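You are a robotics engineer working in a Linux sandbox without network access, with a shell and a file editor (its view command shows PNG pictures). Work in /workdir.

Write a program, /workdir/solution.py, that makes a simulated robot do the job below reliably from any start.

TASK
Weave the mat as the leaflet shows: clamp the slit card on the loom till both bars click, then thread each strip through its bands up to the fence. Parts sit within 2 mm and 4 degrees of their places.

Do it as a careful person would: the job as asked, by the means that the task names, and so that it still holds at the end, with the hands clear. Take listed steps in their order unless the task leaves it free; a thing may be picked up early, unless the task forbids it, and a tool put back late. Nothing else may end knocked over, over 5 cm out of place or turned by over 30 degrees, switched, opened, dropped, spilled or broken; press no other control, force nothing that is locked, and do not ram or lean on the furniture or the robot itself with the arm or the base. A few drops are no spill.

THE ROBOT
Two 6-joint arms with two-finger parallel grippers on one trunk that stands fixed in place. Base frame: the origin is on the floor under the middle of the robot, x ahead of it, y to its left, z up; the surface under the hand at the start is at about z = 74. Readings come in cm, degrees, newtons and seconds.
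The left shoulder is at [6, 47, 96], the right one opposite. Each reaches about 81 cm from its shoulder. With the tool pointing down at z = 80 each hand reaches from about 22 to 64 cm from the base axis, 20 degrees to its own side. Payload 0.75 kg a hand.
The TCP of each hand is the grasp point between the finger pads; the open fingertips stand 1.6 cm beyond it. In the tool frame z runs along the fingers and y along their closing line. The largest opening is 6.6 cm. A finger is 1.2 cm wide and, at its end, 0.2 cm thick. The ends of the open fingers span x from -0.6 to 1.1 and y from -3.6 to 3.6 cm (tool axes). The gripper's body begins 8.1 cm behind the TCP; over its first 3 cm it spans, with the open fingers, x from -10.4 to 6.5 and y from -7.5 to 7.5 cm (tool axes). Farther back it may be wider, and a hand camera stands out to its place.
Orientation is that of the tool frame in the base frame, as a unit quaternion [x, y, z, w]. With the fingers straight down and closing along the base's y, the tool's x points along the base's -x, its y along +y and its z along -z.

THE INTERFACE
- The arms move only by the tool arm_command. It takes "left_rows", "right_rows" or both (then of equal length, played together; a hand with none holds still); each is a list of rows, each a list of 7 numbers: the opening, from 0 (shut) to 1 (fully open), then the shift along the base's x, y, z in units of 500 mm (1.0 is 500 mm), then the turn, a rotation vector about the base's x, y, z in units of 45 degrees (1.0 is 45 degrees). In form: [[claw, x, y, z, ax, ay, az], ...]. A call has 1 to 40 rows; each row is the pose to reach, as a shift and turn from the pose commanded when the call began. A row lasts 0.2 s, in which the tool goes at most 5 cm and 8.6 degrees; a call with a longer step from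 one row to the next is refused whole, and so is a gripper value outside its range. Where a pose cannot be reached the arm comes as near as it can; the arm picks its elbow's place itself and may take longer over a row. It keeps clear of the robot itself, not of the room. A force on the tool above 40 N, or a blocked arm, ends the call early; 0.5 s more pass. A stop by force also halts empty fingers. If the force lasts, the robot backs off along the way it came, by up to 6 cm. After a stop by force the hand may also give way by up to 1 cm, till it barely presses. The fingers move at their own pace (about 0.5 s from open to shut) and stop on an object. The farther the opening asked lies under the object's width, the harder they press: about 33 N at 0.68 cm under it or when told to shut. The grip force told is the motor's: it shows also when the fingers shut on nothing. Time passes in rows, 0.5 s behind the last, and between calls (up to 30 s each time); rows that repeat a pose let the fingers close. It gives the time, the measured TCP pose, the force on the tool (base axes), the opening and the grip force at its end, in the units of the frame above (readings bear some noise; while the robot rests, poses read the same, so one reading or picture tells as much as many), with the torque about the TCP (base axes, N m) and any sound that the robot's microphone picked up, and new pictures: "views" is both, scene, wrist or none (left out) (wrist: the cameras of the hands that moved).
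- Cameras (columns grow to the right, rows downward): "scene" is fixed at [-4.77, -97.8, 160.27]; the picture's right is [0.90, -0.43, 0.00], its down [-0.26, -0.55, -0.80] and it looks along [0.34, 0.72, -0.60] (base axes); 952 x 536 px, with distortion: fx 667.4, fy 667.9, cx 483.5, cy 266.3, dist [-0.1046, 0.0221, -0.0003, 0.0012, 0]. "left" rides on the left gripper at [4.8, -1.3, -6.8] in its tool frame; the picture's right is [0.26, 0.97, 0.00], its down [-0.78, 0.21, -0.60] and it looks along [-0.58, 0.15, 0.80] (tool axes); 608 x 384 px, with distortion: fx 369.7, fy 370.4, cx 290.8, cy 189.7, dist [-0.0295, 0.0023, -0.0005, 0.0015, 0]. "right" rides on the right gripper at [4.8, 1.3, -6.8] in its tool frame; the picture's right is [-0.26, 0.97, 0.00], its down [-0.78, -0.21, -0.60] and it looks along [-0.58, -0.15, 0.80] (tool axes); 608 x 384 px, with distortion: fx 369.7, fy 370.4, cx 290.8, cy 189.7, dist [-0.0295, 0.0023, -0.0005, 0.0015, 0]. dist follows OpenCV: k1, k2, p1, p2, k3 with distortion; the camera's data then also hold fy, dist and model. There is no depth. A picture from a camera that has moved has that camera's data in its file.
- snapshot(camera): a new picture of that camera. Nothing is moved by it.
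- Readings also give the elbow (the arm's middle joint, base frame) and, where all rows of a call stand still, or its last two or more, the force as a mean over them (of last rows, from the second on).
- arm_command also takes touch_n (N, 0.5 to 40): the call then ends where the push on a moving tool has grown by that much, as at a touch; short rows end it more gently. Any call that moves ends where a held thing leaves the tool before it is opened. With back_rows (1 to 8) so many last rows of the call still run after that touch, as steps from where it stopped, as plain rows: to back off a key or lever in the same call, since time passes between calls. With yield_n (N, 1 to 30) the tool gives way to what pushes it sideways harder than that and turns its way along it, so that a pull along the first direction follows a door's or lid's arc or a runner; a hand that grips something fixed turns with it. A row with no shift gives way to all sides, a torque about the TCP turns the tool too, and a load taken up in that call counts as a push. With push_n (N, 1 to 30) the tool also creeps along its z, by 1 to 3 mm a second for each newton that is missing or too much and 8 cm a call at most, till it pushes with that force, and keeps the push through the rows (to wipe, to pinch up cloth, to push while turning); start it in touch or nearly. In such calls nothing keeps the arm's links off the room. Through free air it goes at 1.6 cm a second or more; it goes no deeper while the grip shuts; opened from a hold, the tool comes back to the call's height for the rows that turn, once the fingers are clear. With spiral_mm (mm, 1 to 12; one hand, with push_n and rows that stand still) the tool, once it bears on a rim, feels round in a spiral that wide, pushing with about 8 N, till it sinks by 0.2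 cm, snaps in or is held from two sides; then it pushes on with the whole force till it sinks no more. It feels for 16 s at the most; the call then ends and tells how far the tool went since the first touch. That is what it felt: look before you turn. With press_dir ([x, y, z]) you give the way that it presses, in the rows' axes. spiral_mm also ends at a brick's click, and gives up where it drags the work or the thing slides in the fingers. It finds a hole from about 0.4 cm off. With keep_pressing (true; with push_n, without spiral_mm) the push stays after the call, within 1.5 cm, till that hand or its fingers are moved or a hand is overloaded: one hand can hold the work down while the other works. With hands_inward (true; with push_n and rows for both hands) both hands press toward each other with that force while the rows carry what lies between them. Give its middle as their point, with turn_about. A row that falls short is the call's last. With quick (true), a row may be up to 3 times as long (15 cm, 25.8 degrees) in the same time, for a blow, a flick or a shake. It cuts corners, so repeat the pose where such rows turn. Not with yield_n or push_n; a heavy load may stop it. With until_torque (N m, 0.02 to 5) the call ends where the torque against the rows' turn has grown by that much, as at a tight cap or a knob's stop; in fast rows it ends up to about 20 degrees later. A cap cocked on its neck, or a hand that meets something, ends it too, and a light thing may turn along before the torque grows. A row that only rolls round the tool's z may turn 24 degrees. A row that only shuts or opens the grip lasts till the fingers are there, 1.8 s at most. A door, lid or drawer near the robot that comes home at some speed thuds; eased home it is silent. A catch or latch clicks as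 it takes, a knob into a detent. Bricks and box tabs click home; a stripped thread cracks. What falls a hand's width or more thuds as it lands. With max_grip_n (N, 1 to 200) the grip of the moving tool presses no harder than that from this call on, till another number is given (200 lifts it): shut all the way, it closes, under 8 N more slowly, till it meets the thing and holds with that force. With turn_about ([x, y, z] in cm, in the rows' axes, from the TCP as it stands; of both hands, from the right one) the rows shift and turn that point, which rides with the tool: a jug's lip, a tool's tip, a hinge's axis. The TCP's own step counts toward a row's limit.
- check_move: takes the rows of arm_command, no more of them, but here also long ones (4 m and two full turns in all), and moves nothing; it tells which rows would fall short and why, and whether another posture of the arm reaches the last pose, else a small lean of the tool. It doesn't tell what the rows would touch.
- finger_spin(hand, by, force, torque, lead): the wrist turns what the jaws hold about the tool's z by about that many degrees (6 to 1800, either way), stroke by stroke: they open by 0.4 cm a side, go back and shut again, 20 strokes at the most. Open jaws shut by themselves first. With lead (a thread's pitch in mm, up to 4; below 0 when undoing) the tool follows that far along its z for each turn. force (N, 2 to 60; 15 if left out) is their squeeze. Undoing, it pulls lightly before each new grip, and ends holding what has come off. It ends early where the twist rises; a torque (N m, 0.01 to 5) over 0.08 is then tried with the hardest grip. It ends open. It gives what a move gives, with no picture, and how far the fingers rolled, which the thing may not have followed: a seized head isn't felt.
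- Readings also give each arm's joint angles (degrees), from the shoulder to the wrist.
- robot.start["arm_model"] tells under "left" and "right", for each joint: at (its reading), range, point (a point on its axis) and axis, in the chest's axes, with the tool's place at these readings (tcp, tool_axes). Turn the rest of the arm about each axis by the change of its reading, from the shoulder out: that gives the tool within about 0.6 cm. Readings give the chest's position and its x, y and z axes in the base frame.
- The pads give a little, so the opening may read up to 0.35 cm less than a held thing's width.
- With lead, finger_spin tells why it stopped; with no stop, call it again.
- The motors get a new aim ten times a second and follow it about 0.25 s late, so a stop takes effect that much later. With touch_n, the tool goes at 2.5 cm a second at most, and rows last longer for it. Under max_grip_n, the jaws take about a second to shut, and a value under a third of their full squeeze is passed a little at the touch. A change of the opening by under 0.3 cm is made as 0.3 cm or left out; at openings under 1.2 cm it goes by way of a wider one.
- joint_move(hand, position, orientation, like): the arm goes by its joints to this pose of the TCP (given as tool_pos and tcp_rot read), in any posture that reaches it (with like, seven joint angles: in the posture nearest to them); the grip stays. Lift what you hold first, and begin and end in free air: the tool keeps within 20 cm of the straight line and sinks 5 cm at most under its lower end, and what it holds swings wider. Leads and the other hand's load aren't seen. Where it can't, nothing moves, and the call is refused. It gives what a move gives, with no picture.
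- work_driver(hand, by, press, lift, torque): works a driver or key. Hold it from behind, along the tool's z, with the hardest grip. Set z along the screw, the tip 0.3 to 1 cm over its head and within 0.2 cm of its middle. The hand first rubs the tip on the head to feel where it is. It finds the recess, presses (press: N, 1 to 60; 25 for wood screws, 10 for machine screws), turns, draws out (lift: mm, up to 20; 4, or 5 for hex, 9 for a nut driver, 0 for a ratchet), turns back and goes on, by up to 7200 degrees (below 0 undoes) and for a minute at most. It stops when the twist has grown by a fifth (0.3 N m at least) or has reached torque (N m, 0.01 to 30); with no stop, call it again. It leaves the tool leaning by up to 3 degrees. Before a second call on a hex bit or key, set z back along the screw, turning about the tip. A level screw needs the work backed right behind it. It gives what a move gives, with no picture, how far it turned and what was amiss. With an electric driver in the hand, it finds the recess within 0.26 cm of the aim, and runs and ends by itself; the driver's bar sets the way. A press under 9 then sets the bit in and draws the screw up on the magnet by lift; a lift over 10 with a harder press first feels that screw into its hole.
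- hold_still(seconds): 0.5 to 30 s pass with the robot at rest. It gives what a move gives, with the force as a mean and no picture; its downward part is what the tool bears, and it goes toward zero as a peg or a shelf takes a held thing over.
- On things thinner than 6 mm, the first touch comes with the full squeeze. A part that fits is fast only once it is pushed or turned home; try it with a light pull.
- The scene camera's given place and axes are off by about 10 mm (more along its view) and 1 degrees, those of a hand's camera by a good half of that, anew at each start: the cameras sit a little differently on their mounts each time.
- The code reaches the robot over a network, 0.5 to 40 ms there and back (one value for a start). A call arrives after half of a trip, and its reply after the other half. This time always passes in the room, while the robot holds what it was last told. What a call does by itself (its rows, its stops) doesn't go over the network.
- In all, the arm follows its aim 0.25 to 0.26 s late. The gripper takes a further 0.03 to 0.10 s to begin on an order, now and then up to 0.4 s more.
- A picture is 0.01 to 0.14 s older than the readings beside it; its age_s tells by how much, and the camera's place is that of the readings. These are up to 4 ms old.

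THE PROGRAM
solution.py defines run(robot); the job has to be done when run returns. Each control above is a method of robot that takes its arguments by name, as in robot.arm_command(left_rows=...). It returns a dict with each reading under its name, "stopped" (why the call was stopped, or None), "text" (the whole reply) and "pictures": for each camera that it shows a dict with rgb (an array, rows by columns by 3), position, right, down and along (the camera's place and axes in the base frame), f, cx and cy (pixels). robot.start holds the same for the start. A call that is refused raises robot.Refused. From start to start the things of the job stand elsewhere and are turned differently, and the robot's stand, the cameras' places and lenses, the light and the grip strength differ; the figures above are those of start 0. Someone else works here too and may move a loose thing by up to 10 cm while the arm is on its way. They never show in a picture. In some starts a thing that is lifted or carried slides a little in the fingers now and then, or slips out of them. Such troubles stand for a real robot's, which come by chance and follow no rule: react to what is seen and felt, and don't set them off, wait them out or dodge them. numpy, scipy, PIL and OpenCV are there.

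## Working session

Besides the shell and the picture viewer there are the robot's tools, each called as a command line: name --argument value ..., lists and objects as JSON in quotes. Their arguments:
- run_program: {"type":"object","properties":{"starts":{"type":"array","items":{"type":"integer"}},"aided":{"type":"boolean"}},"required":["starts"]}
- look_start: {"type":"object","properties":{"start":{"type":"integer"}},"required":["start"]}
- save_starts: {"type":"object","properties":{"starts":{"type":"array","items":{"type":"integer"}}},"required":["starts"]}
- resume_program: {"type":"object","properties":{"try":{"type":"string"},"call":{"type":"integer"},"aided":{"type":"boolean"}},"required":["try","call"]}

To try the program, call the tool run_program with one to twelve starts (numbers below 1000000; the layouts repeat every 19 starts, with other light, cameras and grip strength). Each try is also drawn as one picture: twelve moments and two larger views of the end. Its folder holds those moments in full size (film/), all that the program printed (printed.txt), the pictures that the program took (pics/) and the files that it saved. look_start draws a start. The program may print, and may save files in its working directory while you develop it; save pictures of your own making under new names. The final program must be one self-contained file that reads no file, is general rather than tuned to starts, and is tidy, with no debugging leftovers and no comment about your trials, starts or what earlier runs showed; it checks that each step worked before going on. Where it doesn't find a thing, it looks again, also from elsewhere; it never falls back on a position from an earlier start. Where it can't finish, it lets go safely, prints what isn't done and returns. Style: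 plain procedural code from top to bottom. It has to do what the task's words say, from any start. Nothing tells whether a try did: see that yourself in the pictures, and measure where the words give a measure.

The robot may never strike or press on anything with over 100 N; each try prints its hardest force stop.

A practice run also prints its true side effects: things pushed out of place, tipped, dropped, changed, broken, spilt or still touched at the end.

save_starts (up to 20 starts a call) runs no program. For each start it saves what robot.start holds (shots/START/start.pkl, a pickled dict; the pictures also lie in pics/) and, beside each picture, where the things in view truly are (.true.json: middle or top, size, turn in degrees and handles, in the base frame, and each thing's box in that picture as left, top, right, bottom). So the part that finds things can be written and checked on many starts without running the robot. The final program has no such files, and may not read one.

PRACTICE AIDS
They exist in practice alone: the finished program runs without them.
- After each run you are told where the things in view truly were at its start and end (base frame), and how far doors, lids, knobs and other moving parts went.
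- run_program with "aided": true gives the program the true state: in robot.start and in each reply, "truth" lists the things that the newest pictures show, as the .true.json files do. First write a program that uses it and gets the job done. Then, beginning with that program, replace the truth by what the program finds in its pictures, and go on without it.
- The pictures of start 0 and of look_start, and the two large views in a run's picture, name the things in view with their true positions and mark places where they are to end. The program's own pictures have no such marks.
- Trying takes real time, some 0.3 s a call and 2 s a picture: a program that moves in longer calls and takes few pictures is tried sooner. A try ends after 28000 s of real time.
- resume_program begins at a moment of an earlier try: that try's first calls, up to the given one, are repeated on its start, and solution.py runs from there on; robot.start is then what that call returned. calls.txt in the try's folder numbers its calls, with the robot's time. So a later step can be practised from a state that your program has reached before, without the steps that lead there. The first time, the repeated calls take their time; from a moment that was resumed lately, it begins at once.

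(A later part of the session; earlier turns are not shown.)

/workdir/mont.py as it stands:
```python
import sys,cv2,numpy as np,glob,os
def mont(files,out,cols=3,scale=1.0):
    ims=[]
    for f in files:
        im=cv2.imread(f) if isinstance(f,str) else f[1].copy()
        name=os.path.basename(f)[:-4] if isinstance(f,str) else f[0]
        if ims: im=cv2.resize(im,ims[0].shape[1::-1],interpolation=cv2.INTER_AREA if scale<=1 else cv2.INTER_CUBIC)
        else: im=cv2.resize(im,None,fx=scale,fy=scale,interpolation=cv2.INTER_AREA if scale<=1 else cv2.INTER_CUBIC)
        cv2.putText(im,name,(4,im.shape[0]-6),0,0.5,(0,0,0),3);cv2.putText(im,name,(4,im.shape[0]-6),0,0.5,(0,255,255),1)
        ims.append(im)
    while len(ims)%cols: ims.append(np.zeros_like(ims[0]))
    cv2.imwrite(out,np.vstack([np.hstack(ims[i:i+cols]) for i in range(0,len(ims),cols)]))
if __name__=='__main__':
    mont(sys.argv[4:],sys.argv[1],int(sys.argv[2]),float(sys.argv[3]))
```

```bash
cd /workdir; cat src/p4*.py src/p5*.py src/p6*.py
```

```text
# ---------------------------------------------------------------- arm geometry
# Six joints: waist, shoulder, elbow, forearm roll, wrist pitch, wrist roll. Poses are from the shoulder.

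SHOULDER = {'left': shift(6, 47, 96), 'right': shift(6, -47, 96)}
UPPER_ARM, FOREARM, HAND_LENGTH, WRIST_REACH = (5.955, 30.), 30., 19.975, 60.2
LINKS = [(np.eye(4), 'z'), (np.eye(4), 'y'), (shift(UPPER_ARM[0], 0, UPPER_ARM[1]), 'y'),
         (shift(FOREARM), 'x'), (np.eye(4), 'y'), (np.eye(4), 'x')]
FLANGE = turn('y', np.pi / 2) @ shift(z=HAND_LENGTH)
JOINT_LOW, JOINT_HIGH = DEG * np.array([[-170, -100, -80, -168, 10, -172], [170, 69, 86, 168, 123, 172]])


def link_poses(q):
    """The pose of each link, and last that of the tool."""
    poses = [np.eye(4)]
    for (link, axis), angle in zip(LINKS, q):
        poses.append(poses[-1] @ link @ turn(axis, angle))
    return poses[1:] + [poses[-1] @ FLANGE]


def joint_motions(poses):
    """The motion of the tool, in its own frame, for a turn of each joint."""
    back = inv(poses[6])
    return np.array([adjoint(back @ T)[:, 3 + 'xyz'.index(axis)] for T, (_, axis) in zip(poses, LINKS)]).T


def joints_for(T):
    """Joint angles for a tool pose, and how much farther the arm would reach."""
    wrist = T[:3, 3] - HAND_LENGTH * T[:3, 2]
    upper, crank, distance = np.hypot(*UPPER_ARM), np.arctan2(*UPPER_ARM), min(np.linalg.norm(wrist), WRIST_REACH)
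    rise, bend = np.arccos(np.clip([(upper ** 2 + distance ** 2 - FOREARM ** 2) / (2 * upper * distance),
                                    (upper ** 2 + FOREARM ** 2 - distance ** 2) / (2 * upper * FOREARM)], -1, 1))
    q = [np.arctan2(wrist[1], wrist[0]), np.arccos(unit(wrist)[2]) - rise - crank, np.pi / 2 - bend + crank]
    M = turn('y', -q[1] - q[2]) @ turn('z', -q[0]) @ T @ turn('y', -np.pi / 2)
    q += [np.arctan2(M[1, 0], -M[2, 0]), np.arccos(np.clip(M[0, 0], -1, 1)), np.arctan2(M[0, 1], M[0, 2])]
    return np.array(q), WRIST_REACH - np.linalg.norm(wrist)


# ---------------------------------------------------------------- what is known, and how well
# One Kalman filter holds the errors of both arms, the mounts of the cameras and the poses of all things.

POSE, PARENT, SLOT, MODEL = {}, {}, {}, {}
COV = np.zeros((132, 132))
JOINTS, GAP = {}, {}
SHAPE_ERROR = np.diag([.015, .015, .025, .002, .002, .001]) ** 2


def declare(name, value, sigma, parent=None):
    """Begins, or begins anew, the estimate of a pose or of an arm's six joint offsets."""
    slot = SLOT.setdefault(name, slice(6 * len(SLOT), 6 * len(SLOT) + 6))
    POSE[name], PARENT[name] = value, parent
    COV[slot] = COV[:, slot] = 0
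    loosen(name, sigma)


def loosen(name, sigma, about=np.eye(4)):
    """Allows for a motion of that size, in the given frame, which nobody has seen."""
    A = adjoint(about) * sigma
    COV[SLOT[name], SLOT[name]] += A @ A.T


def locate(name):
    """A pose in the base frame, and how it moves with the filter's state."""
    if name is None:
        return np.eye(4), np.zeros((6, len(COV)))
    T, J = locate(PARENT[name])
    local, own = POSE[name], np.eye(6)
    if name.endswith(' arm'):
        poses = link_poses(JOINTS[name.split()[0]] + POSE[name])
        local, own = poses[6], joint_motions(poses)
    J = adjoint(inv(local)) @ J
    J[:, SLOT[name]] += own
    return T @ local, J


def relate(name, viewer):
    (T, J), (V, JV) = locate(name), locate(viewer)
    T = inv(V) @ T
    return T, J - adjoint(inv(T)) @ JV


def where(name, viewer=None):
    return relate(name, viewer)[0]


def attach(name, parent):
    """From now on the thing moves with that parent."""
    POSE[name], J = relate(name, parent)
    PARENT[name] = parent
    F = np.eye(len(COV))
    F[SLOT[name]] = J
    COV[:] = F @ COV @ F.T


def correct(name, viewer, info, pull):
    """Takes in evidence about the pose of one thing as seen from another."""
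    before, expected, change = dict(POSE), where(name, viewer), np.zeros(len(COV))
    for _ in range(3):
        T, J = relate(name, viewer)
        gain = COV @ J.T @ np.linalg.inv(np.eye(6) + info @ J @ COV @ J.T)
        change = gain @ (pull + info @ (J @ change - twist(inv(expected) @ T)))
        for key, slot in SLOT.items():
            POSE[key] = before[key] + change[slot] if key.endswith(' arm') else before[key] @ step(change[slot])
    COV[:] -= gain @ info @ J @ COV
    COV[:] = (COV + COV.T) / 2


def scene_in(view, without):
    return [(MODEL[name], where(name, view['camera'])) for name in MODEL if name != without]


def measure(view, name, tries):
    """The best fit of a thing's shape near its expected pose."""
    (T, J), others, fits = relate(name, view['camera']), scene_in(view, name), []
    while len(fits) < tries and not any(fit['share'] > .9 or fit['due'] == 0 for fit in fits):
        fits.append(fit_pose(view, MODEL[name], T, 2 * J @ COV @ J.T + 30 * SHAPE_ERROR, others))
        fits[-1]['drawn'] = DEBUG.pop('fit', None)  #D
    return max(fits, key=merit)


def merit(fit):
    return fit['share'] ** 3 * fit['length']


def accept(view, name, fit):
    """Takes in a fit. If it is far from what was expected, the thing has moved, not the camera."""
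    J = relate(name, view['camera'])[1]
    surprise = fit['d'] @ np.linalg.solve(J @ COV @ J.T + 4 * SHAPE_ERROR, fit['d'])
    note_fit(view, name, dict(fit, surprise=surprise), True)  #D
    if surprise > 40:
        say('surprise', name, surprise, fit['d'][:3], fit['d'][3:] / DEG, fit['share'])  #D
        loosen(name, fit['d'])
    soften = np.linalg.inv(np.eye(6) + fit['info'] @ SHAPE_ERROR)
    correct(name, view['camera'], soften @ fit['info'], soften @ fit['pull'])


def track(view, name, tries=2, share=.5):
    """Corrects the estimates by a thing's edges in the view; tells whether the thing was seen."""
    fit = measure(view, name, tries)
    seen = fit['share'] > share and fit['length'] > 120
    if seen:
        accept(view, name, fit)
    else: note_fit(view, name, fit, seen)  #D
    return seen


# ---------------------------------------------------------------- driving the arms
# The joints sag under the arm's weight and stick by friction, so each aim leads its goal by both.

ROBOT, AIM, CLAW, BIAS, BAND, FORCE, VIEW, SOUNDS = {}, {}, {}, {}, {}, {}, {}, []
JOINT_SIGNS = {'left': [-1, 1, 1, -1, 1, -1], 'right': [1] * 6}
STICKING = DEG * np.array([.25, .72, .4, .2, .13, .28])
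SAG = DEG * np.array([0, .16, .16, .8, .5, 0]) * .0785
GIVE = DEG * np.array([.3, .16, .16, .8, .8, .8]) / 100


class Trouble(Exception):
    """A step went wrong."""


def held_by(hand):
    return [name for name in MODEL if PARENT[name] == hand]


def read_pose(reply, hand):
    return frame(reply[hand + '_tool_pos'], Rotation.from_quat(reply[hand + '_tcp_rot']).as_matrix())


def read_joints(reply, hand):
    """The joint angles that agree best with their own rounded readings and with those of the tool."""
    q = DEG * (np.delete(reply[hand + '_joint angles'], 2) * JOINT_SIGNS[hand] - [0, 0, 90, 0, 0, 0])
    poses, weight = link_poses(q), np.repeat([.06, .9], 3)
    J = joint_motions(poses) * weight[:, None]
    miss = twist(inv(SHOULDER[hand] @ poses[6]) @ read_pose(reply, hand)) * weight
    return q + np.linalg.solve(J.T @ J + np.eye(6), J.T @ miss)


def take_readings(reply):
    for hand in HANDS:
        q = read_joints(reply, hand)
        loosen(hand + ' arm', .001 * np.sqrt(np.abs(q - JOINTS.get(hand, q))))
        declare(hand, np.eye(4), [.025, .025, .025, .001, .001, .001], hand + ' arm')
        JOINTS[hand], FORCE[hand] = q, np.array(reply[hand + '_contact_force'])
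        if GAP.get(hand) != reply[hand + '_finger_gap']:
            GAP[hand] = reply[hand + '_finger_gap']
            MODEL[hand] = build(finger_faces(GAP[hand]), .1)
    if reply.get('heard'):
        SOUNDS.append(reply['heard'])
    note_reply(reply)  #D
    return reply


def aimed_pose(hand, q):
    return SHOULDER[hand] @ link_poses(q)[6]


def sag(q):
    poses = link_poses(q)
    elbow, wrist = poses[2][:3, 3], poses[3][:3, 3]
    weights = [(1, elbow / 2), (2, (elbow + wrist) / 2), (5, apply(poses[6], [1, 0, -11]))]
    levers = [sum(centre - T[:3, 3] for link, centre in weights if link >= i) for i, T in enumerate(poses[:6])]
    axes = [T[:3, 'xyz'.index(axis)] for T, (_, axis) in zip(poses, LINKS)]
    return SAG * np.sum(np.cross(levers, [0, 0, -1]) * axes, 1)


def reset_aim(hand):
    """Puts the aim to where the arm is, since rows count from it."""
    AIM[hand], BIAS[hand], BAND[hand] = JOINTS[hand] - sag(JOINTS[hand]), np.zeros(6), STICKING
    T = aimed_pose(hand, AIM[hand])
    take_readings(ROBOT['robot'].joint_move(hand=hand, position=T[:3, 3].tolist(),
                                            orientation=Rotation.from_matrix(T[:3, :3]).as_quat().tolist()))


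def play(hand, aims, pace=4., **options):
    """Moves the aim through these joint angles, by at most pace cm a row."""
    steps = [AIM[hand]]
    for aim in aims:
        rate = joint_motions(link_poses((aim + steps[-1]) / 2)) @ (aim - steps[-1])
        count = int(max(np.linalg.norm(rate[:3]) / pace, np.linalg.norm(rate[3:]) / (1.8 * pace * DEG))) + 1
        steps += list(np.linspace(steps[-1], aim, count + 1)[1:])
    while len(steps) > 1:
        start, rows = aimed_pose(hand, steps[0]), []
        while len(steps) > 1 and len(rows) < 40 and not (rows and np.linalg.norm(rows[-1][4:]) > 3.6):
            steps.pop(0)
            T = aimed_pose(hand, steps[0])
            rows.append([CLAW[hand], *(T[:3, 3] - start[:3, 3]) / 50, *twist(T @ inv(start))[3:] / (45 * DEG)])
        AIM[hand] = steps[0]
        order = {hand + '_rows': np.array(rows).tolist(), **(options if len(steps) == 1 else {})}
        reply = take_readings(ROBOT['robot'].arm_command(**order))
        if reply['stopped'] or 'out of reach' in reply['text']:
            AIM.update({arm: JOINTS[arm] - sag(JOINTS[arm]) for arm in HANDS})
            raise Trouble(f"the {hand} arm was stopped: {reply['stopped'] or 'out of reach'}")
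    return reply


def follow(hand, goals, pace=4., free=True, **options):
    """Moves the joints through these angles; in free air, learns how far the aim has to lead."""
    start, aims = JOINTS[hand], []
    for last, goal in zip([start] + goals, goals):
        way = np.clip((goal - last) / (.1 * DEG), -1, 1)
        aims.append(goal - sag(goal) + BIAS[hand] + BAND[hand] * way)
    reply = play(hand, aims + aims[-1:], pace, **options)
    if free:
        lag = AIM[hand] - JOINTS[hand] + sag(JOINTS[hand]) - BIAS[hand]
        slid = (np.abs(way) == 1) & ((JOINTS[hand] - last) * way > .1 * DEG)
        surprise = np.clip(lag - np.where(slid, BAND[hand] * way, np.clip(lag, -BAND[hand], BAND[hand])), -.4 * DEG, .4 * DEG)
        BIAS[hand] = np.clip(BIAS[hand] + .25 * surprise, -.6 * DEG, .6 * DEG)
        BAND[hand] = np.clip(BAND[hand] + .1 * surprise * way, .7 * STICKING, 1.3 * STICKING)
    return reply


def joints_at(hand, T):
    """The joint readings at which the tool truly has this pose, or comes nearest to it."""
    return np.clip(joints_for(inv(POSE[hand + ' base']) @ T)[0] - POSE[hand + ' arm'], JOINT_LOW, JOINT_HIGH)


def slack(hand, T):
    """About how far inside the arm's reach a tool pose lies."""
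    q, spare = joints_for(inv(POSE[hand + ' base']) @ T)
    q = q - POSE[hand + ' arm']
    return min(spare, 25 * np.min(np.minimum(q - JOINT_LOW, JOINT_HIGH - q)))


def tool_at(hand, q):
    return POSE[hand + ' base'] @ link_poses(q + POSE[hand + ' arm'])[6]


def glide(hand, T, pace=1.5, **options):
    """Moves the tool in a straight line."""
    start = where(hand)
    way = twist(inv(start) @ T)
    count = int(np.linalg.norm(way[:3]) / pace * 1.1) + 1
    goals = [joints_at(hand, start @ step(way * k / count)) for k in range(1, count + 1)]
    return follow(hand, goals, max(pace, 1.5), **options)


def settle(hand, T, points=((0, 0, 1),), within=.06, tries=6):
    """Moves on until these points of the tool's frame are where the pose has them."""
    for i in range(tries):
        glide(hand, T)
        if np.abs(apply(where(hand), points) - apply(T, points)).max() < within:
            break
    say('settle', hand, i + 1, (apply(where(hand), points) - apply(T, points)).ravel())  #D


def set_fingers(hand, gap, **options):
    CLAW[hand] = gap / 6.6
    return play(hand, [AIM[hand]] * 3, **options)


# ---------------------------------------------------------------- keeping clear, choosing viewpoints

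HAND_SPHERES = ([(0, y, -7.7, 2.5) for y in (-5.8, -3, 0, 3, 5.8)] + [(-8, y, -11.3, 3) for y in (-1, 1)]
                + [(-4.5, 0, -12, 2.2), (0, 0, -11.5, 3.4), (0, 0, -16, 4)])
FINGER_SPHERES = np.linspace([(x, y, 1.6, .1) for x in (.84, -.15) for y in (0, .18)],
                             [(x, y, -4.4, .5) for x in (2, -2.3) for y in (.6, 2.8)], 11).reshape(-1, 4)
BODY, ARM_MARGIN = 17, 3.


def pointing(heading, lean=0., spin=0.):
    """Tool axes: fingers down, leaning towards the heading; spin 0 has the camera look that way."""
    return turn('z', heading) @ turn('y', -lean) @ turn('z', spin) @ turn('y', np.pi)


def heading_to(hand, point):
    x, y, _ = point - SHOULDER[hand][:3, 3]
    return np.arctan2(y, x)


def some_points(name, T):
    points = MODEL[name]['points']
    return apply(T, points[::len(points) // 50])


def spheres(hand, q, gap=None):
    """Spheres round forearm and hand (the first BODY ones) and fingers: at that gap, or as they are with their load."""
    poses = [POSE[hand + ' base'] @ T for T in link_poses(q + POSE[hand + ' arm'])]
    finger = FINGER_SPHERES + [0, (GAP[hand] if gap is None else gap) / 2, 0, 0]
    load = [np.insert(some_points(name, POSE[name]), 3, .1, 1) for name in held_by(hand) if gap is None]
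    own = np.vstack([HAND_SPHERES, [*apply(POSE[hand + ' camera'], [0, 0, -.9]), 1.7], finger, finger * [1, -1, 1, 1], *load])
    centres = np.vstack([apply(poses[3], [(-x, 0, 0) for x in range(0, 31, 6)]), apply(poses[6], own[:, :3])])
    return centres, np.r_[[4] * 6, own[:, 3]]


def obstacles(*without):
    """Boxes round table, leaflet, the clutter beside it and the things, as their inverse poses and half sizes."""
    board = where('board')
    boxes = [(shift(z=TABLE_Z), (0, -90, -30), (130, 90, 0)), (board, (-18, -30, -9), (40, 30, 0)),
             (board @ shift(19.5) @ turn('y', 36 * DEG), (0, -21.5, 0), (12, 21.5, 33.5)),
             (board, (2.5, -54, 0), (26, -33, 5.3)), (board, (2.5, -54, 0), (26, -35, 6.5))]
    boxes += [(where(name), *box) for name in MODEL if name not in without for box in MODEL[name].get('boxes', [])]
    return (np.array([inv(T @ frame(np.add(low, high) / 2)) for T, low, high in boxes]),
            np.array([np.subtract(high, low) / 2 for _, low, high in boxes]))


def room(body, boxes):
    """The least distance between spheres and boxes."""
    (centres, radii), (backs, halves) = body, boxes
    out = np.abs(centres @ backs[:, :3, :3].transpose(0, 2, 1) + backs[:, None, :3, 3]) - halves[:, None]
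    return np.min(np.linalg.norm(np.maximum(out, 0), axis=2) + np.minimum(out.max(2), 0) - radii)


def apart(body, other):
    """The least distance between two sets of spheres."""
    return np.min(np.linalg.norm(body[0][:, None] - other[0], axis=2) - body[1][:, None] - other[1])


def possible(hand, T, gap, boxes, spare=.8):
    """Whether the hand can work at this pose."""
    return slack(hand, T) > spare and room(spheres(hand, joints_at(hand, T), gap), boxes) > 0


def plan_path(hand, goal):
    """Joint angles along a way to the goal that is as straight and low as the things allow, or None."""
    start, boxes, other = JOINTS[hand], obstacles(*held_by(hand)), spheres(OTHER[hand], JOINTS[OTHER[hand]])
    middle = POSE[held_by(hand)[0]][:3, 3] if held_by(hand) else np.zeros(3)
    ends = [apply(tool_at(hand, q), middle) for q in (start, goal)]
    count = int(max(np.linalg.norm(ends[1] - ends[0]) / 3, np.abs(goal - start).max() / (6 * DEG))) + 2
    margin = min(1, *(room(spheres(hand, q), boxes) - .1 for q in (start, goal)))
    spacing = min(ARM_MARGIN, apart(spheres(hand, start), other) - .1)
    inward = unit((SHOULDER[hand][:3, 3] - np.mean(ends, 0)) * [1, 1, 0])
    for lift, pull in ((0, 0), (2, 0), (4, 0), (4, 5), (8, 0), (8, 5), (8, 12), (14, 5), (14, 15)):
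        path = []
        for s in np.linspace(0, 1, count + lift // 2 + pull // 2 + 1)[1:]:
            T = tool_at(hand, start + s * (goal - start))
            detour = ([0, 0, lift] + pull * inward) * min(1, 4 * s, 4 - 4 * s)
            q = joints_at(hand, frame(ends[0] + s * (ends[1] - ends[0]) + detour - apply(T, middle)) @ T)
            body, jump = spheres(hand, q), np.abs(q - ([start] + path)[-1]).max()
            if room(body, boxes) < margin or apart(body, other) < spacing or jump > 25 * DEG:
                break
            path.append(q)
        else:
            return path
    return None


def rest_pose(hand):
    side = np.sign(SHOULDER[hand][1, 3])
    return shift(30, 38 * side, 98) @ pointing(-20 * DEG * side)


def travel(hand, T):
    """Takes the tool to a pose in free air; the other arm makes way if it has to."""
    for mover in (OTHER[hand], hand, None):
        path = plan_path(hand, joints_at(hand, T))
        if path:
            return follow(hand, path)
        aside = mover and not held_by(mover) and plan_path(mover, joints_at(mover, rest_pose(mover)))
        if aside:
            say('make way', mover)  #D
            follow(mover, aside)
    raise Trouble(f'no free way for the {hand} arm')


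def share_in_sight(hand, T, points, blockers):
    """The share of the points that the hand's camera would show from this tool pose."""
    mount = POSE[hand + ' camera']
    back = inv(T @ mount)
    view, seen = dict(VIEW[hand], arm=(apply(back, blockers[0]), blockers[1])), apply(back, points)
    return np.mean(in_sight(view, seen) & (cast([(MODEL[hand], inv(mount))], seen)[0] > 1))


def aim_camera(hand, points, distance, facing=None, work=()):
    """Moves the hand to where its camera shows the points, clear of the other tool at its work poses.

    Unless it is told which way to face, the camera changes sides, so that two views in a row give depth.
    """
    other, mount = OTHER[hand], POSE[hand + ' camera']
    work = list(work) + [where(other)] * len(held_by(other)) or [rest_pose(other)]
    bodies = [spheres(other, joints_at(other, T)) for T in work]
    blockers = spheres(other, joints_at(other, work[0]), GAP[other])
    facing = unit([*-.7 * unit(where(hand + ' camera')[:2, 2]), -1] if facing is None else facing)
    target, boxes, best, choices = np.mean(points, 0), obstacles(), -np.inf, []
    for _ in range(3000):
        side, lean, spin = DEG * RNG.uniform([-80, -10, -150], [80, 60, 150])
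        T = pointing(heading_to(hand, target) + side, lean, spin)
        reach, sight = RNG.triangular(1, 1, 2.6), (T @ mount)[:3, :3] @ unit([0, RNG.uniform(-.3, 0), 1])
        T = frame(target - apply(T, mount[:3, 3]) - reach * distance * sight) @ T
        score = sight @ facing - .5 * reach
        if sight[2] < -.45 and score + 1.5 > best and slack(hand, T) > .5:
            q = joints_at(hand, T)
            body = spheres(hand, q)
            if room(body, boxes) > 2.5 and all(apart(body, worker) > ARM_MARGIN + 1.5 for worker in bodies):
                score += 1.5 * share_in_sight(hand, T, points, blockers) - .05 * np.abs(q - JOINTS[hand]).max()
                best = max(best, score)
                choices.append((score, T))
    for _, T in sorted(choices, key=lambda choice: -choice[0])[:8]:
        if not held_by(other) or plan_path(hand, joints_at(hand, T)):
            return travel(hand, T)
    raise Trouble(f'no viewpoint for the {hand} hand')
```

```bash
cd /workdir; cat src/p7*.py src/p8*.py
```

```text
# ---------------------------------------------------------------- looking and finding

CELL, HALF_MAP, TURNS = .35, 90, 72
BOARD_Z = TABLE_Z + BOARD_THICKNESS
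PLACED = {}


def take_view(hand, reply=None):
    picture = (reply or ROBOT['robot'].snapshot(camera=hand))['pictures'][hand]
    centres, radii = spheres(OTHER[hand], JOINTS[OTHER[hand]])
    arm = apply(inv(where(hand + ' camera')), centres[:BODY]), radii[:BODY]
    VIEW[hand] = dict(prepare(picture), camera=hand + ' camera', arm=arm)
    note_view(VIEW[hand], picture)  #D
    return VIEW[hand]


def top_view(view, name, height, grounds):
    """A map of a level plane: its points, the slopes of their tones, and where one of the grounds should show."""
    camera, ticks = where(view['camera']), CELL * np.arange(-HALF_MAP, HALF_MAP)
    middle = camera[:3, 3] + camera[:3, 2] * (height - camera[2, 3]) / camera[2, 2]
    plane = middle + np.stack(np.meshgrid(ticks, ticks, 0, indexing='ij'), -1)[:, :, 0]
    seen = apply(inv(camera), plane)
    tones = cv2.GaussianBlur(tone(lookup(view['rgb'], project(view, seen))), (0, 0), .8)
    free = in_sight(view, seen.reshape(-1, 3)).reshape(seen.shape[:2]) & (np.linalg.norm(seen, axis=2) < 55)
    free[free] = np.isin(STUFF, grounds)[cast(scene_in(view, name), seen[free])[1]]
    return plane, np.gradient(2.5 * tones, axis=(0, 1)), cv2.erode(free.astype(np.float32), np.ones((3, 3)))


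def proposals(view, name, height, grounds, radius=np.inf):
    """Likely poses of a thing at about that height, from matching its outline all over the map round the loom."""
    model = MODEL[name]
    rim = np.nonzero(model['face'] == 0)[0]
    rim, own = rim[::len(rim) // 55], model['material'][0]
    points, along = model['points'][rim], model['along'][rim]
    outward = np.round(np.arctan2(-along[:, 0], along[:, 1]) * TURNS / (2 * np.pi)).astype(int)
    plane, (slope_x, slope_y), free = top_view(view, name, height + points[0, 2], grounds)
    steps = unit(TONES[own] - TONES[np.isin(MATERIALS, grounds + [MATERIALS[own] + ' side'])] + [1e-3, 0, 0])
    angles, maps, size = np.arange(TURNS) * 2 * np.pi / TURNS, [], len(free)
    for angle in angles:
        found = -np.cos(angle) * slope_x - np.sin(angle) * slope_y
        fits = np.maximum((found @ steps.T).max(2), 0) / (np.linalg.norm(found, axis=2) + .08)
        maps.append(np.pad(np.float32(free * (fits ** 2 - .2) / len(rim)), HALF_MAP))
    scores = np.zeros((TURNS // 2, size, size), np.float32)
    for k, score in enumerate(scores):
        cells = np.round(apply(turn('z', angles[k]), points) / CELL).astype(int) + HALF_MAP
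        for (i, j, _), way in zip(cells, outward):
            score += maps[(k + way) % TURNS][i:i + size, j:j + size]
    best, poses = scores.max(0) * (np.linalg.norm(plane - where('loom')[:3, 3], axis=2) < radius), []
    while len(poses) < 6 and best.max() > (.05 if name in ('loom', 'card') else .15):
        i, j = np.unravel_index(best.argmax(), best.shape)
        DEBUG.setdefault('scores', []).append(best.max())  #D
        poses.append(frame([*plane[i, j, :2], height]) @ turn('z', angles[scores[:, i, j].argmax()]))
        best[np.all(np.abs(apply(inv(poses[-1]), plane)) < [1.5, 12, 5], 2)] = 0
    return poses


def suppose(view, name, T, sigma):
    declare(name, inv(where(view['camera'])) @ T, sigma, view['camera'])
    attach(name, None)


def lay_level(name, height):
    """Takes in that the thing lies level at that height."""
    T, info = where(name), np.diag([0, 0, 1 / .04, 1 / .003, 1 / .003, 0]) ** 2
    level = frame([*T[:2, 3], height]) @ turn('z', np.arctan2(T[1, 0], T[0, 0]))
    correct(name, None, info, info @ twist(inv(T) @ level))


def search(view, name):
    """Looks for a thing all over the view. Its estimate begins anew where it is found; otherwise it counts as lost."""
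    guesses, MODEL[name] = [where(name)], shape_of(name)
    if name == 'loom':
        guesses += proposals(view, name, BOARD_Z + LOOM_HEIGHT, ['board', 'table'])
    else:
        guesses += proposals(view, name, BOARD_Z, ['board', 'table'])
        guesses += proposals(view, name, BOARD_Z + LOOM_HEIGHT + .5, ['board', 'wood', 'card'], 15)[:3]
    finds = []
    for T in [guess @ turn('z', angle) for guess in guesses for angle in (0, np.pi)]:
        for odds, sigma in ((1.5, [.5, .7, .1, .01, .01, .04]), (1, [.6, .7, .5, .06, .08, .04])):
            suppose(view, name, T, sigma)
            fit = measure(view, name, 1)
            if fit['share'] > .65 and fit['length'] > 200:
                finds.append((odds * merit(fit), fit, T, sigma))
    if not finds:
        suppose(view, name, guesses[0], np.zeros(6))
        del MODEL[name]
        return False
    _, fit, T, sigma = max(finds, key=lambda find: find[0])
    suppose(view, name, T, sigma)
    accept(view, name, fit)
    heights = apply(where(name), MODEL[name]['a'] * [1, 1, 0])[:, 2]
    for height in [BOARD_Z + LOOM_HEIGHT] if name == 'loom' else [BOARD_Z, TABLE_Z]:
        if name == 'loom' or np.abs(heights - height).max() < .2:
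            lay_level(name, height)
    say('found', name, show(where(name)), fit['share'], fit['length'])  #D
    return True


def allow_slip(name, size):
    """Allows for a slip of about that size: between the pads if the thing is held, else on its ground."""
    if PARENT[name] in HANDS:
        loosen(name, size * np.array([1, .05, 1, .02, .3, .02]), inv(POSE[name]))
    else:
        loosen(name, size * np.array([1, 1, .2, .02, .02, .1]))


def look(hand, *names):
    """Corrects by a new picture of the loom, the parts on it and the named things; tells whether these show."""
    view, missed = take_view(hand), []
    for name in dict.fromkeys(['loom', *PLACED, *names]):
        if name in MODEL and not track(view, name) and name in names:
            allow_slip(name, .5)
            missed += [] if track(view, name, tries=4, share=.6) else [name]
    say('look', hand, names, 'MISSED %s' % missed if missed else '')  #D
    return not missed


def nearer_hand(point):
    return 'left' if point[1] > 0 else 'right'


def face(name, hand=None):
    """Turns a camera to the whole thing, and tells whose."""
    hand = hand or nearer_hand(where(name)[:3, 3])
    aim_camera(hand, some_points(name, where(name)), 25 if name in ('loom', 'card') else 19)
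    return hand


def spots():
    return apply(where('board'), [(x, y, 0) for y in (-21, 21, 0, -34, 34) for x in (-3, 12, -18)])


def sweep(spot, names):
    """Looks round a spot on the table for those of the things that are lost."""
    hand = nearer_hand(spot)
    aim_camera(hand, spot + [(x, y, 0) for x in range(-10, 11, 4) for y in range(-10, 11, 4)], 27, facing=[0, 0, -1])
    look(hand)
    for name in names:
        if name not in MODEL:
            search(VIEW[hand], name)


def find(name):
    """Makes sure of where a thing lies; if it is not at its last place, looks ever farther off."""
    last = [*where(name)[:2, 3], BOARD_Z]
    for spot in sorted(np.vstack([spots(), last]), key=lambda spot: np.linalg.norm(spot - last)):
        if name not in MODEL:
            sweep(spot, [name])
        for _ in range(3):
            before = where(name)[:3, 3]
            if name in MODEL and search(take_view(face(name)), name) and np.linalg.norm(where(name)[:3, 3] - before) < 2:
                return
        MODEL.pop(name, None)
    raise Trouble(f'the {name} is not to be found')


# ---------------------------------------------------------------- picking up and setting down
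# A grip is the tool's pose in a thing's frame. A way is a cost and the poses that a held thing has to
# take, the lowest or last one first.

TAB_GAP, BAR_GAP, LIFT = 1.3, 2.6, 6.5
TAKEN_FROM = {}


def opening(name):
    return BAR_GAP if kind(name) == 'bar' else TAB_GAP


def fingertips(lean):
    """The tool with its fingertips standing on the origin, leaning towards x and closing along y."""
    return shift(z=.5 * abs(np.sin(lean))) @ pointing(0, lean) @ shift(-.35, 0, -1.6)


def grips(name):
    """The grips on a thing with their costs, cheapest first: bars by their sides, card and strips by a tab."""
    if name == 'card':
        holds = [(0, shift(side * (CARD_HALF - STOCK / 2), 0, .5) @ turn('z', np.pi / 2)) for side in (-1, 1)]
    elif kind(name) == 'bar':
        holds = [((y / 5) ** 2, shift(0, y, .35) @ turn('z', np.pi / 2)) for y in (0, -2, 2, -3.5, 3.5, -5.5, 5.5)]
    else:
        holds = [(0, shift(0, STOCK / 2 - STRIP_HALF, .55))]
    return sorted([(cost + (lean / 30) ** 2, hold @ turn('z', flip) @ fingertips(lean * DEG))
                   for cost, hold in holds for flip in (0, np.pi) for lean in range(-55, 56, 5)], key=lambda grip: grip[0])


def ways_down(name, T, easy_roll=20):
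    """Ways to a pose from above. A bar may be rolled, which lets the hand lean across it and reach farther."""
    ways = []
    for roll in sorted(range(-28, 29, 4), key=abs) if kind(name) == 'bar' else [0]:
        low = T @ shift(z=.35 + 1.1 * abs(np.sin(roll * DEG))) @ turn('y', roll * DEG) @ shift(z=-.35)
        ways.append(((roll / easy_roll) ** 2, [low, shift(z=LIFT) @ low]))
    return ways


def first_way(hand, name, grip, ways, boxes, spare=.8):
    """The first of the ways that the hand can follow with this grip; its cost is infinite if there is none."""
    for cost, poses in ways:
        if all(possible(hand, T @ grip, opening(name), boxes, spare) for T in poses):
            return cost, poses[0]
    return np.inf, None


def plan_grip(name, ways):
    """The cheapest hand and grip that take the thing from where it lies along one of the ways."""
    boxes, ways_up, best = obstacles(name), ways_down(name, where(name)), dict(cost=np.inf)
    for cost, grip in grips(name):
        for hand in HANDS if cost < best['cost'] else ():
            taking, low = first_way(hand, name, grip, ways_up, boxes)
            if cost + taking < best['cost']:
                total = cost + taking + first_way(hand, name, grip, ways, boxes)[0]
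                if total < best['cost']:
                    best = dict(cost=total, hand=hand, grip=grip, roll=inv(where(name)) @ low)
    return best


def stopover(name, ways):
    """A free place on the board that the thing can be taken to, and from there along one of the ways."""
    boxes = obstacles(name)
    before, after = ([(hand, grip) for _, grip in grips(name) for hand in HANDS
                      if first_way(hand, name, grip, some, boxes)[0] < np.inf] for some in (ways_down(name, where(name)), ways))
    for _ in range(3000 if before and after else 0):
        T = where('board') @ shift(*RNG.uniform([-15, -25], [15, 25])) @ turn('z', RNG.uniform(-np.pi, np.pi))
        if room((some_points(name, T) * [1, 1, 0] + [0, 0, BOARD_Z + 1.4], 1.3), boxes) > 0:
            there = ways_down(name, T)[:1]
            if all(any(first_way(hand, name, grip, there, boxes, 2)[0] == 0 for hand, grip in some) for some in (before, after)):
                return T
    raise Trouble(f'no grip takes the {name} to its place')


def length_threaded(name):
    """How far a strip that lies along a lane has to be drawn back to be free of the bands."""
    T = where(name, 'loom')
    x, y, z = apply(T, [0, STRIP_HALF, 0])
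    in_lane = kind(name) not in ('card', 'bar') and T[1, 1] > .98 and abs(x) < 7.4 and abs(z) < 1 and y < FENCE_Y + 1
    return max(y + 1 - BANDS_START, 0) * in_lane


def pick(name, hand, grip, roll, cost):
    say('pick', name, hand, cost, show(grip), show(roll)[4])  #D
    travel(hand, shift(z=LIFT) @ where(name) @ roll @ grip)
    if not look(hand, name):
        raise Trouble(f'the {name} has been moved')
    TAKEN_FROM[name] = where(name)
    set_fingers(hand, opening(name))
    settle(hand, shift(z=2) @ where(name) @ roll @ grip, within=.15)
    settle(hand, where(name) @ roll @ grip, within=.08, tries=4)
    set_fingers(hand, 0)
    if (GAP[hand] > 1) != (kind(name) == 'bar'):
        raise Trouble(f'the fingers have missed the {name}')
    squared = step(twist(where(name, hand) @ grip) * [1, 0, 1, 0, 1, 0]) @ inv(grip)
    drawn = length_threaded(name)
    declare(name, squared, np.zeros(6), hand)
    loosen(name, [.15, .05, .2, .015, .04, .008] if kind(name) == 'bar' else [.12, .03, .12, .006, .03, .006], grip)
    if drawn:
        glide(hand, where(name) @ shift(0, -drawn) @ inv(squared), free=False)
    glide(hand, shift(z=LIFT) @ where(hand))
    if not look(hand, name):
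        raise Trouble(f'the {name} is not in the fingers')
    say('in hand', show(grip @ POSE[name]), GAP[hand])  #D
    return hand


def withdraw(hand):
    """Lets go, lifts the hand clear and opens it."""
    for name in held_by(hand):
        attach(name, 'loom' if np.abs(where(name, 'loom')[:2, 3]).max() < 11 else None)
        loosen(name, [.1, .1, .2, .02, .03, .01])
    if GAP[hand] < 6:
        set_fingers(hand, max(TAB_GAP, min(GAP[hand] + 1.1, BAR_GAP)))
        glide(hand, shift(z=LIFT) @ where(hand))
        set_fingers(hand, 6.6)


def set_down(hand, name, T):
    low = first_way(hand, name, inv(POSE[name]), ways_down(name, shift(z=.2) @ T), obstacles(name), 0)[1]
    if low is None:
        raise Trouble(f'no way to set the {name} down')
    travel(hand, shift(z=LIFT) @ low @ inv(POSE[name]))
    glide(hand, low @ inv(POSE[name]), free=False)
    withdraw(hand)


def fetch(name, ways):
    """Picks a thing up so that it can follow one of the ways, by way of another place if need be; tells the hand."""
    for _ in range(3):
        plan = plan_grip(name, ways)
        if plan['cost'] < np.inf:
            return pick(name, **plan)
        T = stopover(name, ways)
        set_down(pick(name, **plan_grip(name, ways_down(name, T))), name, T)
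        find(name)
    raise Trouble(f'no grip takes the {name} to its place')


def put_back(hand):
    """Returns what is carried to where it was taken; what already rests on the loom stays there."""
    for name in held_by(hand):
        if not length_threaded(name) and np.any(np.abs(where(name, 'loom')[:3, 3]) > [11, 11, 2]):
            set_down(hand, name, TAKEN_FROM[name])


def go_to_rest(hand):
    travel(hand, rest_pose(hand))


def clear_hands():
    """Empties both hands and takes them up and aside, as far as that can be done."""
    for action in (put_back, withdraw, go_to_rest, reset_aim):
        for hand in HANDS:
            try:
                action(hand)
            except (Trouble, ROBOT['robot'].Refused) as trouble:
                print('While clearing the hands:', trouble)
                say('CLEAR', trouble)  #D
```

```bash
cd /workdir; cat src/p9*.py; cat fits.py lib.py build.sh ed.py
```

```text
# ---------------------------------------------------------------- the steps of the job

LANES = {'red': (0, 3), 'blue': (1, 4), 'yellow': (2, 5)}
PARTS = [f'{sort} {number}' for sort in (*LANES, 'bar') for number in (1, 2)] + ['card']
HOVER, ENTRY_Y = 3.2, -8.5


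def begin(robot):
    """Starts all estimates, and finds each hand camera's place from the fingers in its picture."""
    ROBOT['robot'] = robot
    for hand in HANDS:
        picture = robot.start['pictures'][hand]
        axes = Rotation.from_matrix(np.transpose([picture['right'], picture['down'], picture['along']])).as_matrix()
        mount = inv(read_pose(robot.start, hand)) @ frame(picture['position'], axes)
        declare(hand + ' base', SHOULDER[hand], [.6, .6, .3, .007, .007, 0])
        declare(hand + ' arm', np.zeros(6), DEG * np.array([.9, .5, .5, 2.5, 2.5, 2.3]), hand + ' base')
        declare(hand + ' camera', mount, [.45, .45, .6, .008, .008, .008], hand)
        CLAW[hand] = 1.
    take_readings(robot.start)
    for hand in HANDS:
        track(take_view(hand, robot.start), hand, tries=10, share=.85)
        reset_aim(hand)
    declare('loom', shift(48, 0, BOARD_Z + LOOM_HEIGHT), np.ones(6))
    declare('board', shift(z=-LOOM_HEIGHT), np.zeros(6), 'loom')
    MODEL['board'] = build(board_faces(), 5)
    for name in PARTS:
        declare(name, where('board'), np.zeros(6))


def survey():
    """Finds the loom, learns each arm's errors from views of it, and finds the parts."""
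    if 'loom' not in MODEL:
        search(take_view('left'), 'loom')
    find('loom')
    for hand in HANDS:
        seen = 0
        for _ in range(8):
            if seen < 4:
                view = take_view(face('loom', hand))
                track(view, hand, tries=10, share=.85)
                seen += track(view, 'loom', tries=6, share=.6)
        if seen < 4:
            raise Trouble(f'the {hand} camera does not make out the loom')
        say(hand, POSE[hand + ' arm'] / DEG, show(inv(SHOULDER[hand]) @ POSE[hand + ' base']), show(where('loom')))  #D
    attach('board', None)
    for spot in spots():
        if not all(name in MODEL for name in PARTS):
            sweep(spot, PARTS)


def observe(hand, name, points, distance, times=1, **options):
    """Measures a thing against the loom, each time from another viewpoint."""
    points = np.vstack([points, some_points('loom', where('loom'))[::3]])
    for _ in range(times + 3):
        aim_camera(hand, points, distance, **options)
        times -= look(hand, 'loom', name)
        if times == 0:
            return
    raise Trouble(f'the {name} is not to be seen at the loom')


def holding(name, T):
    """The tool's pose when the held thing has pose T on the loom."""
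    return where('loom') @ T @ inv(POSE[name])


def way_in_hand(hand, name, ways):
    """The thing's last pose on the loom, along the first way that is open as it really sits in the fingers."""
    last = first_way(hand, name, inv(POSE[name]), ways, obstacles(name, 'loom', 'card'), .4)[1]
    if last is None:
        raise Trouble(f'the {name} sits askew in the fingers')
    return inv(where('loom')) @ last


def holes(name):
    return flat(PEGS if name == 'card' else [(0, -PEG_Y), (0, PEG_Y)], 0)


def on_pegs(name, goal):
    T = where(name, 'loom')
    near = np.linalg.norm((T - goal)[:2, 3]) < .4 and (T[0, 0] if name == 'card' else abs(T[1, 1])) > .997
    say('on pegs?', name, show(inv(goal) @ T))  #D
    return near and apply(T, holes(name))[:, 2].max() < PEG_HEIGHT - .25


def ways_onto_pegs(name, goal):
    ends = [np.eye(4)] if name == 'card' else [shift(z=.2), shift(z=.2) @ turn('z', np.pi)]
    return sorted([way for end in ends for way in ways_down(name, where('loom') @ goal @ end, 8)], key=lambda way: way[0])


def lower_onto_pegs(hand, name, goal):
    other = OTHER[hand]
    low = way_in_hand(hand, name, ways_onto_pegs(name, goal))
    hover, ready = (shift(z=z - low[2, 3]) @ low for z in (HOVER, PEG_HEIGHT + .35))
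    say('low', show(low))  #D
    travel(hand, holding(name, hover))
    for _ in range(4):
        allow_slip(name, .05)
        look(hand, name)
        observe(other, name, some_points(name, where('loom') @ ready), 22 if name == 'card' else 16, times=2,
                work=[holding(name, ready), holding(name, low)])
        for _ in range(2):
            settle(hand, holding(name, ready), apply(POSE[name], holes(name)), within=.08)
            look(other, name)
        for height in np.linspace(ready[2, 3] - low[2, 3], 0, 7)[1:]:
            glide(hand, holding(name, shift(z=height) @ low), free=False)
            say(show(inv(goal) @ where(name, 'loom'))[:3], FORCE[hand])  #D
        allow_slip(name, .15)
        if look(other, name) and on_pegs(name, goal):
            break
        glide(hand, holding(name, hover), free=False)
    else:
        raise Trouble(f'the {name} does not go onto the pegs')
    withdraw(hand)
    declare(name, goal, [.15, .15, .25, .03, .05, .02], 'loom')
    observe(other, name, some_points(name, where(name)), 22 if name == 'card' else 16)


def put_on_pegs(name, goal):
    find(name)
    if not on_pegs(name, goal):
        SOUNDS.clear()
        lower_onto_pegs(fetch(name, ways_onto_pegs(name, goal)), name, goal)
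    if not on_pegs(name, goal):
        raise Trouble(f'the {name} has not stayed on the pegs')
    attach(name, 'loom')
    PLACED[name] = goal


def press_bar(name, goal):
    """Presses a bar with shut fingertips, ever harder till it clicks: in its middle, else near its ends."""
    for y in (0, -3.5, 3.5):
        if any('snap' in sound or 'click' in sound for sound in SOUNDS):
            return
        top, boxes = apply(where(name), [0, y, BAR_HEIGHT]), obstacles(name)
        options = [(hand, frame(top) @ turn('z', heading_to(hand, top)) @ fingertips(lean * DEG))
                   for lean in range(0, 60, 5) for hand in HANDS]
        hand, T = next(((hand, T) for hand, T in options if possible(hand, T, 0, boxes)), (None, None))
        if hand is None:
            continue
        set_fingers(hand, 0)
        travel(hand, shift(z=3) @ T)
        if not look(hand, 'card'):
            raise Trouble('the loom has been moved')
        settle(hand, shift(z=.4) @ T, within=.1)
        glide(hand, T, free=False)
        aim, poses, heard = AIM[hand], link_poses(JOINTS[hand]), len(SOUNDS)
        per_newton = GIVE * (joint_motions(poses)[:3].T @ -poses[6][2, :3])
        for force in range(5, 75, 5):
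            play(hand, [aim + force * per_newton] * 2)
            say('press', force, where(hand)[:3, 3] - T[:3, 3], FORCE[hand])  #D
            if len(SOUNDS) > heard or np.linalg.norm(FORCE[hand]) > 33 or np.linalg.norm((where(hand) - T)[:3, 3]) > 1:
                break
        play(hand, [aim])
        glide(hand, shift(z=1) @ T, free=False)
        withdraw(hand)
        allow_slip('loom', .1)
        for part in (name, 'card'):
            loosen(part, [.05, .05, .15, .01, .01, .005])
    if not any('snap' in sound or 'click' in sound for sound in SOUNDS):
        raise Trouble(f'the {name} has not clicked')


def in_lane(goal, tip, height=0.):
    """A strip's pose on the loom with its tip at that y."""
    return goal @ shift(0, tip - FENCE_Y, height)


def ways_along_lane(name, goal):
    """The fingers take a strip as near to the fence as their reach and the neighbours' tabs allow."""
    rests = [.3, .7, 1.1, 1.5, 1.9, 2.3, 3, 4, 5, 6.5]
    poses = [in_lane(goal, FENCE_Y - rest) for rest in rests] + [in_lane(goal, ENTRY_Y), in_lane(goal, ENTRY_Y, 2)]
    return [(rest / 3, [where('loom') @ T for T in poses[i:]]) for i, rest in enumerate(rests)]


def under_bands(view, name, goal):
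    """Whether the raised bands of the lane show white between the stretches where the strip shows."""
    lane = round(goal[0, 3] / LANE_PITCH + 2.5)
    raised = (np.arange(7) + lane) % 2 == 1
    points = apply(where('loom', view['camera']), [(goal[0, 3], 2 * band - 6, .6 if up else .35) for band, up in enumerate(raised)])
    shown = in_sight(view, points) & (cast(scene_in(view, name), points)[0] > .97)
    tones = tone(lookup(view['rgb'], project(view, points)[None]))[0]
    steps = tones[shown & ~raised, None] - tones[shown & raised]
    say('bands', shown * 1, agreement(steps, unit(tone(COLOURS[kind(name)]) - tone(COLOURS['card']))).max(0, initial=0))  #D
    return steps.size == 0 or agreement(steps, unit(tone(COLOURS[kind(name)]) - tone(COLOURS['card']))).max(0).min() > .4


def thread(hand, name, goal):
    """Slides the held strip under its bands, and lets it go in the middle of its lane."""
    other = OTHER[hand]
    last = way_in_hand(hand, name, ways_along_lane(name, goal))
    end, entry = last[1, 3] + STRIP_HALF, in_lane(goal, ENTRY_Y, .3)
    work = [holding(name, T) for T in (entry, in_lane(goal, 0), last)]
    travel(hand, holding(name, in_lane(goal, ENTRY_Y - 1, 1.2)))
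    for height in (-.15, -.05, -.25, -.15):
        allow_slip(name, .05)
        look(hand, name)
        observe(other, name, some_points(name, where('loom') @ in_lane(goal, ENTRY_Y + 4)), 17, work=work,
                facing=where('loom')[:3, :3] @ [1, -.6, -1.1])
        settle(hand, holding(name, entry), apply(POSE[name], [(0, -8, 0), (0, 8, 0)]), within=.12, tries=4)
        for tip in np.linspace(ENTRY_Y + .5, end, 16):
            glide(hand, holding(name, in_lane(goal, tip, height)), .7, free=False)
            say(tip, (apply(where(name, 'loom'), [(0, 8.2, 0), (0, -8.2, 0)]) - goal[:3, 3]).ravel())  #D
            if tip - where(name, 'loom')[1, 3] - STRIP_HALF > .9:
                break
        else:
            allow_slip(name, .05)
            loosen(name, [0, 0, 0, .01, 0, .01], shift(0, -STRIP_HALF))
            observe(other, name, some_points(name, where(name)), 16, work=[where(hand)], facing=[0, 0, -1])
            if under_bands(VIEW[other], name, goal):
                break
        glide(hand, holding(name, in_lane(goal, ENTRY_Y, height)), free=False)
        glide(hand, holding(name, in_lane(goal, ENTRY_Y - 1, .8)))
    else:
        raise Trouble(f'the {name} does not go through its bands')
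    for _ in range(6):
        say('centre', show(inv(goal) @ where(name, 'loom')))  #D
        if abs((where(name, 'loom') - goal)[0, 3]) < .04:
            break
        glide(hand, holding(name, in_lane(goal, end, -.05)), free=False)
    withdraw(hand)
    look(other, name)
    say('released', show(inv(goal) @ where(name, 'loom')))  #D
    return hand


def push_home(name, goal):
    """Pushes a threaded strip up to the fence with the front corner of the shut fingertips."""
    hand, boxes = nearer_hand(apply(where('loom'), [0, -30, 0])), obstacles(name)
    x, y, _ = apply(where(name, 'loom'), [0, -STRIP_HALF, 0])
    home = FENCE_Y - 2 * STRIP_HALF + .3
    stations = [where('loom') @ shift(x, along, PLATE_HEIGHT + z) for along, z in ((y - 1, 3), (y - 1, .4), (home, .4))]
    for aside, lean in ((aside * DEG, lean * DEG) for aside in sorted(range(-60, 61, 10), key=abs) for lean in range(30, 55, 5)):
        above, behind, end = poses = [T @ turn('z', np.pi / 2 + aside) @ shift(-.5 * np.cos(lean)) @ fingertips(lean) for T in stations]
        if all(possible(hand, T, 0, boxes) for T in poses):
            break
    else:
        raise Trouble(f'the {name} is out of reach')
    say('push', aside / DEG, lean / DEG)  #D
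    set_fingers(hand, 0)
    travel(hand, above)
    look(hand)
    settle(hand, behind, within=.12, tries=4)
    glide(hand, end, .3, free=False)
    say('pushed', (where(hand) - end)[:3, 3])  #D
    glide(hand, behind, .5, free=False)
    glide(hand, above)
    set_fingers(hand, 6.6)
    declare(name, goal, [.15, .3, .04, .004, .01, .015], 'loom')
    observe(OTHER[hand], name, some_points(name, where(name)), 15, times=2)


def weave(name, goal):
    find(name)
    thread(fetch(name, ways_along_lane(name, goal)), name, goal)
    for _ in range(3):
        push_home(name, goal)
        aside, short = (goal - where(name, 'loom'))[:2, 3]
        say('HOME', name, show(inv(goal) @ where(name, 'loom')))  #D
        if short < .12:
            break
    if np.hypot(aside, short) > .25:
        raise Trouble(f'the {name} is not at its place')
    PLACED[name] = goal


def persist(action, *arguments):
    """Tries a step till it has worked, with empty hands and a new look at the loom after each mishap."""
    for attempt in range(6):
        try:
            if attempt and not ('loom' in MODEL and look(face('loom'), 'loom')):
                find('loom')
            return action(*arguments)
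        except (Trouble, ROBOT['robot'].Refused) as trouble:
            print('Mishap:', trouble)
            say('TROUBLE', trouble)  #D
            clear_hands()
    raise Trouble('too many mishaps')


def easiest(sort, ways, goal):
    """Of the parts of a sort that are left, the one that is most easily taken to this place."""
    left = [name for name in PARTS if kind(name) == sort and name not in PLACED]
    return min(left, key=lambda name: plan_grip(name, ways(name, goal))['cost'] if name in MODEL else np.inf)


def run(robot):
    jobs = [('card', 'on its pegs', np.eye(4), ways_onto_pegs, [put_on_pegs])]
    jobs += [('bar', f'on the {side} pegs', shift(x, 0, STOCK), ways_onto_pegs, [put_on_pegs, press_bar])
             for side, x in (('far', PEG_X), ('near', -PEG_X))]
    jobs += [(colour, f'strip in lane {lane + 1}', shift(lane_x(lane), FENCE_Y - STRIP_HALF, PLATE_HEIGHT), ways_along_lane, [weave])
             for colour in LANES for lane in LANES[colour]]
    begin(robot)
    try:
        persist(survey)
        while jobs:
            sort, _, goal, ways, actions = jobs[0]
            name = easiest(sort, ways, goal)
            say('JOB', name, jobs[0][1])  #D
            for action in actions:
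                persist(action, name, goal)
            jobs.pop(0)
        print('The mat is woven.')
    except Trouble:
        print('Not done:', '; '.join(f'{sort} {place}' for sort, place, *_ in jobs))
    finally: finish_log()  #D
    clear_hands()
import pickle,sys,cv2,numpy as np
sys.path.insert(0,'dev')
from mont import mont
from vis import prepare as prep0
def drawn(e,sc=1.5,marks=True):
    v=prep0(e['picture']); im=cv2.resize(v['rgb'][:,:,::-1].clip(0,255).astype(np.uint8),None,fx=sc,fy=sc,interpolation=cv2.INTER_CUBIC)
    for k,f in enumerate(e['fits']):
        cv2.putText(im,'%s %.2f %d'%(f['name'],f['share'],f['length']),(3,14+14*k),0,.45,(0,255,0) if f['seen'] else (0,0,255),1,cv2.LINE_AA)
        if f.get('drawn') is None or not marks: continue
        for p,g in zip(*f['drawn']): cv2.circle(im,tuple(np.round(((p+.5)*sc-.5)*8).astype(int).tolist()),8,(255,0,255) if g else (255,255,0),-1,cv2.LINE_AA,3)
    return im
if __name__=='__main__':
    L=[e for e in pickle.load(open(f'runs/{sys.argv[1]}/log.pkl','rb')) if 'picture' in e]
    if len(sys.argv)==2:
        for i,e in enumerate(L): print(i,'#%d'%e['n'],e['camera'],' '.join('%s:%.2f/%d%s'%(f['name'].replace(' ',''),f['share'],f['length'],'' if f['seen'] else '!') for f in e['fits']))
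    else:
        ids=eval(sys.argv[2]); cols=int(sys.argv[3]); sc=float(sys.argv[4])
        mont([('%d #%d'%(i,L[i]['n']),drawn(L[i],sc,len(sys.argv)<6)) for i in ids],'my/a.png',cols,1)
import glob,sys
sys.path.insert(0,'dev')
exec(''.join(open(f).read() for f in sorted(glob.glob('/workdir/src/p[0-9]*.py'))))
from mont import mont
np.set_printoptions(precision=2,suppress=True,linewidth=200)
def restore(s):
    for k in('POSE','PARENT','SLOT','JOINTS','GAP','AIM','CLAW','BIAS','BAND'): globals()[k].clear(); globals()[k].update(s[k])
    COV[:]=s['COV']; MODEL.clear()
    for n in s['MODEL']: MODEL[n]=build(finger_faces(GAP[n]),.1) if n in HANDS else build(board_faces(),5) if n=='board' else shape_of(n)
def load(run): return pickle.load(open(f'/workdir/runs/{run}/log.pkl','rb'))
def pics(run): return [e for e in load(run) if 'picture' in e]
def view_of(e): restore(e['state']); h=e['camera'].split()[0]; DEBUG['reply']={}; DEBUG['log'].clear(); return take_view(h,dict(pictures={h:e['picture']}))
def bgr(v): return np.ascontiguousarray(v['rgb'][:,:,::-1].clip(0,255).astype(np.uint8))

import json
class Stub:
    def __init__(s,n): s.start=pickle.load(open(f'/workdir/shots/{n}/start.pkl','rb')); s.truth=json.load(open(f'/workdir/shots/{n}/pics/000_scene.true.json'))['things']
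    def joint_move(s,**k): return s.start
def fresh(n):
    for d in(POSE,PARENT,SLOT,MODEL,JOINTS,GAP,PLACED): d.clear()
    COV[:]=0; DEBUG['log'].clear(); r=Stub(n); begin(r); return r
#!/bin/bash
# build.sh debug part... | final part...
cd /workdir; mode=$1; shift
if [ $mode = debug ]; then cat src/p0_debug.py "$@" > solution.py; else cat "$@" | grep -v '#D$' > solution.py; fi
python3 -c "import ast;ast.parse(open('solution.py').read())"
def sub(f,a,b,n=1):
    f='/workdir/src/'+[x for x in __import__('os').listdir('/workdir/src') if x.startswith(f)][0]
    s=open(f).read(); assert s.count(a)>=1,(f,a); assert n==0 or s.count(a)==1,('many',f,a); open(f,'w').write(s.replace(a,b))
def between(f,a,b,new):
    f='/workdir/src/'+[x for x in __import__('os').listdir('/workdir/src') if x.startswith(f)][0]
    s=open(f).read(); i=s.index(a); j=s.index(b,i+1) if b else len(s); open(f,'w').write(s[:i]+new+s[j:])
```

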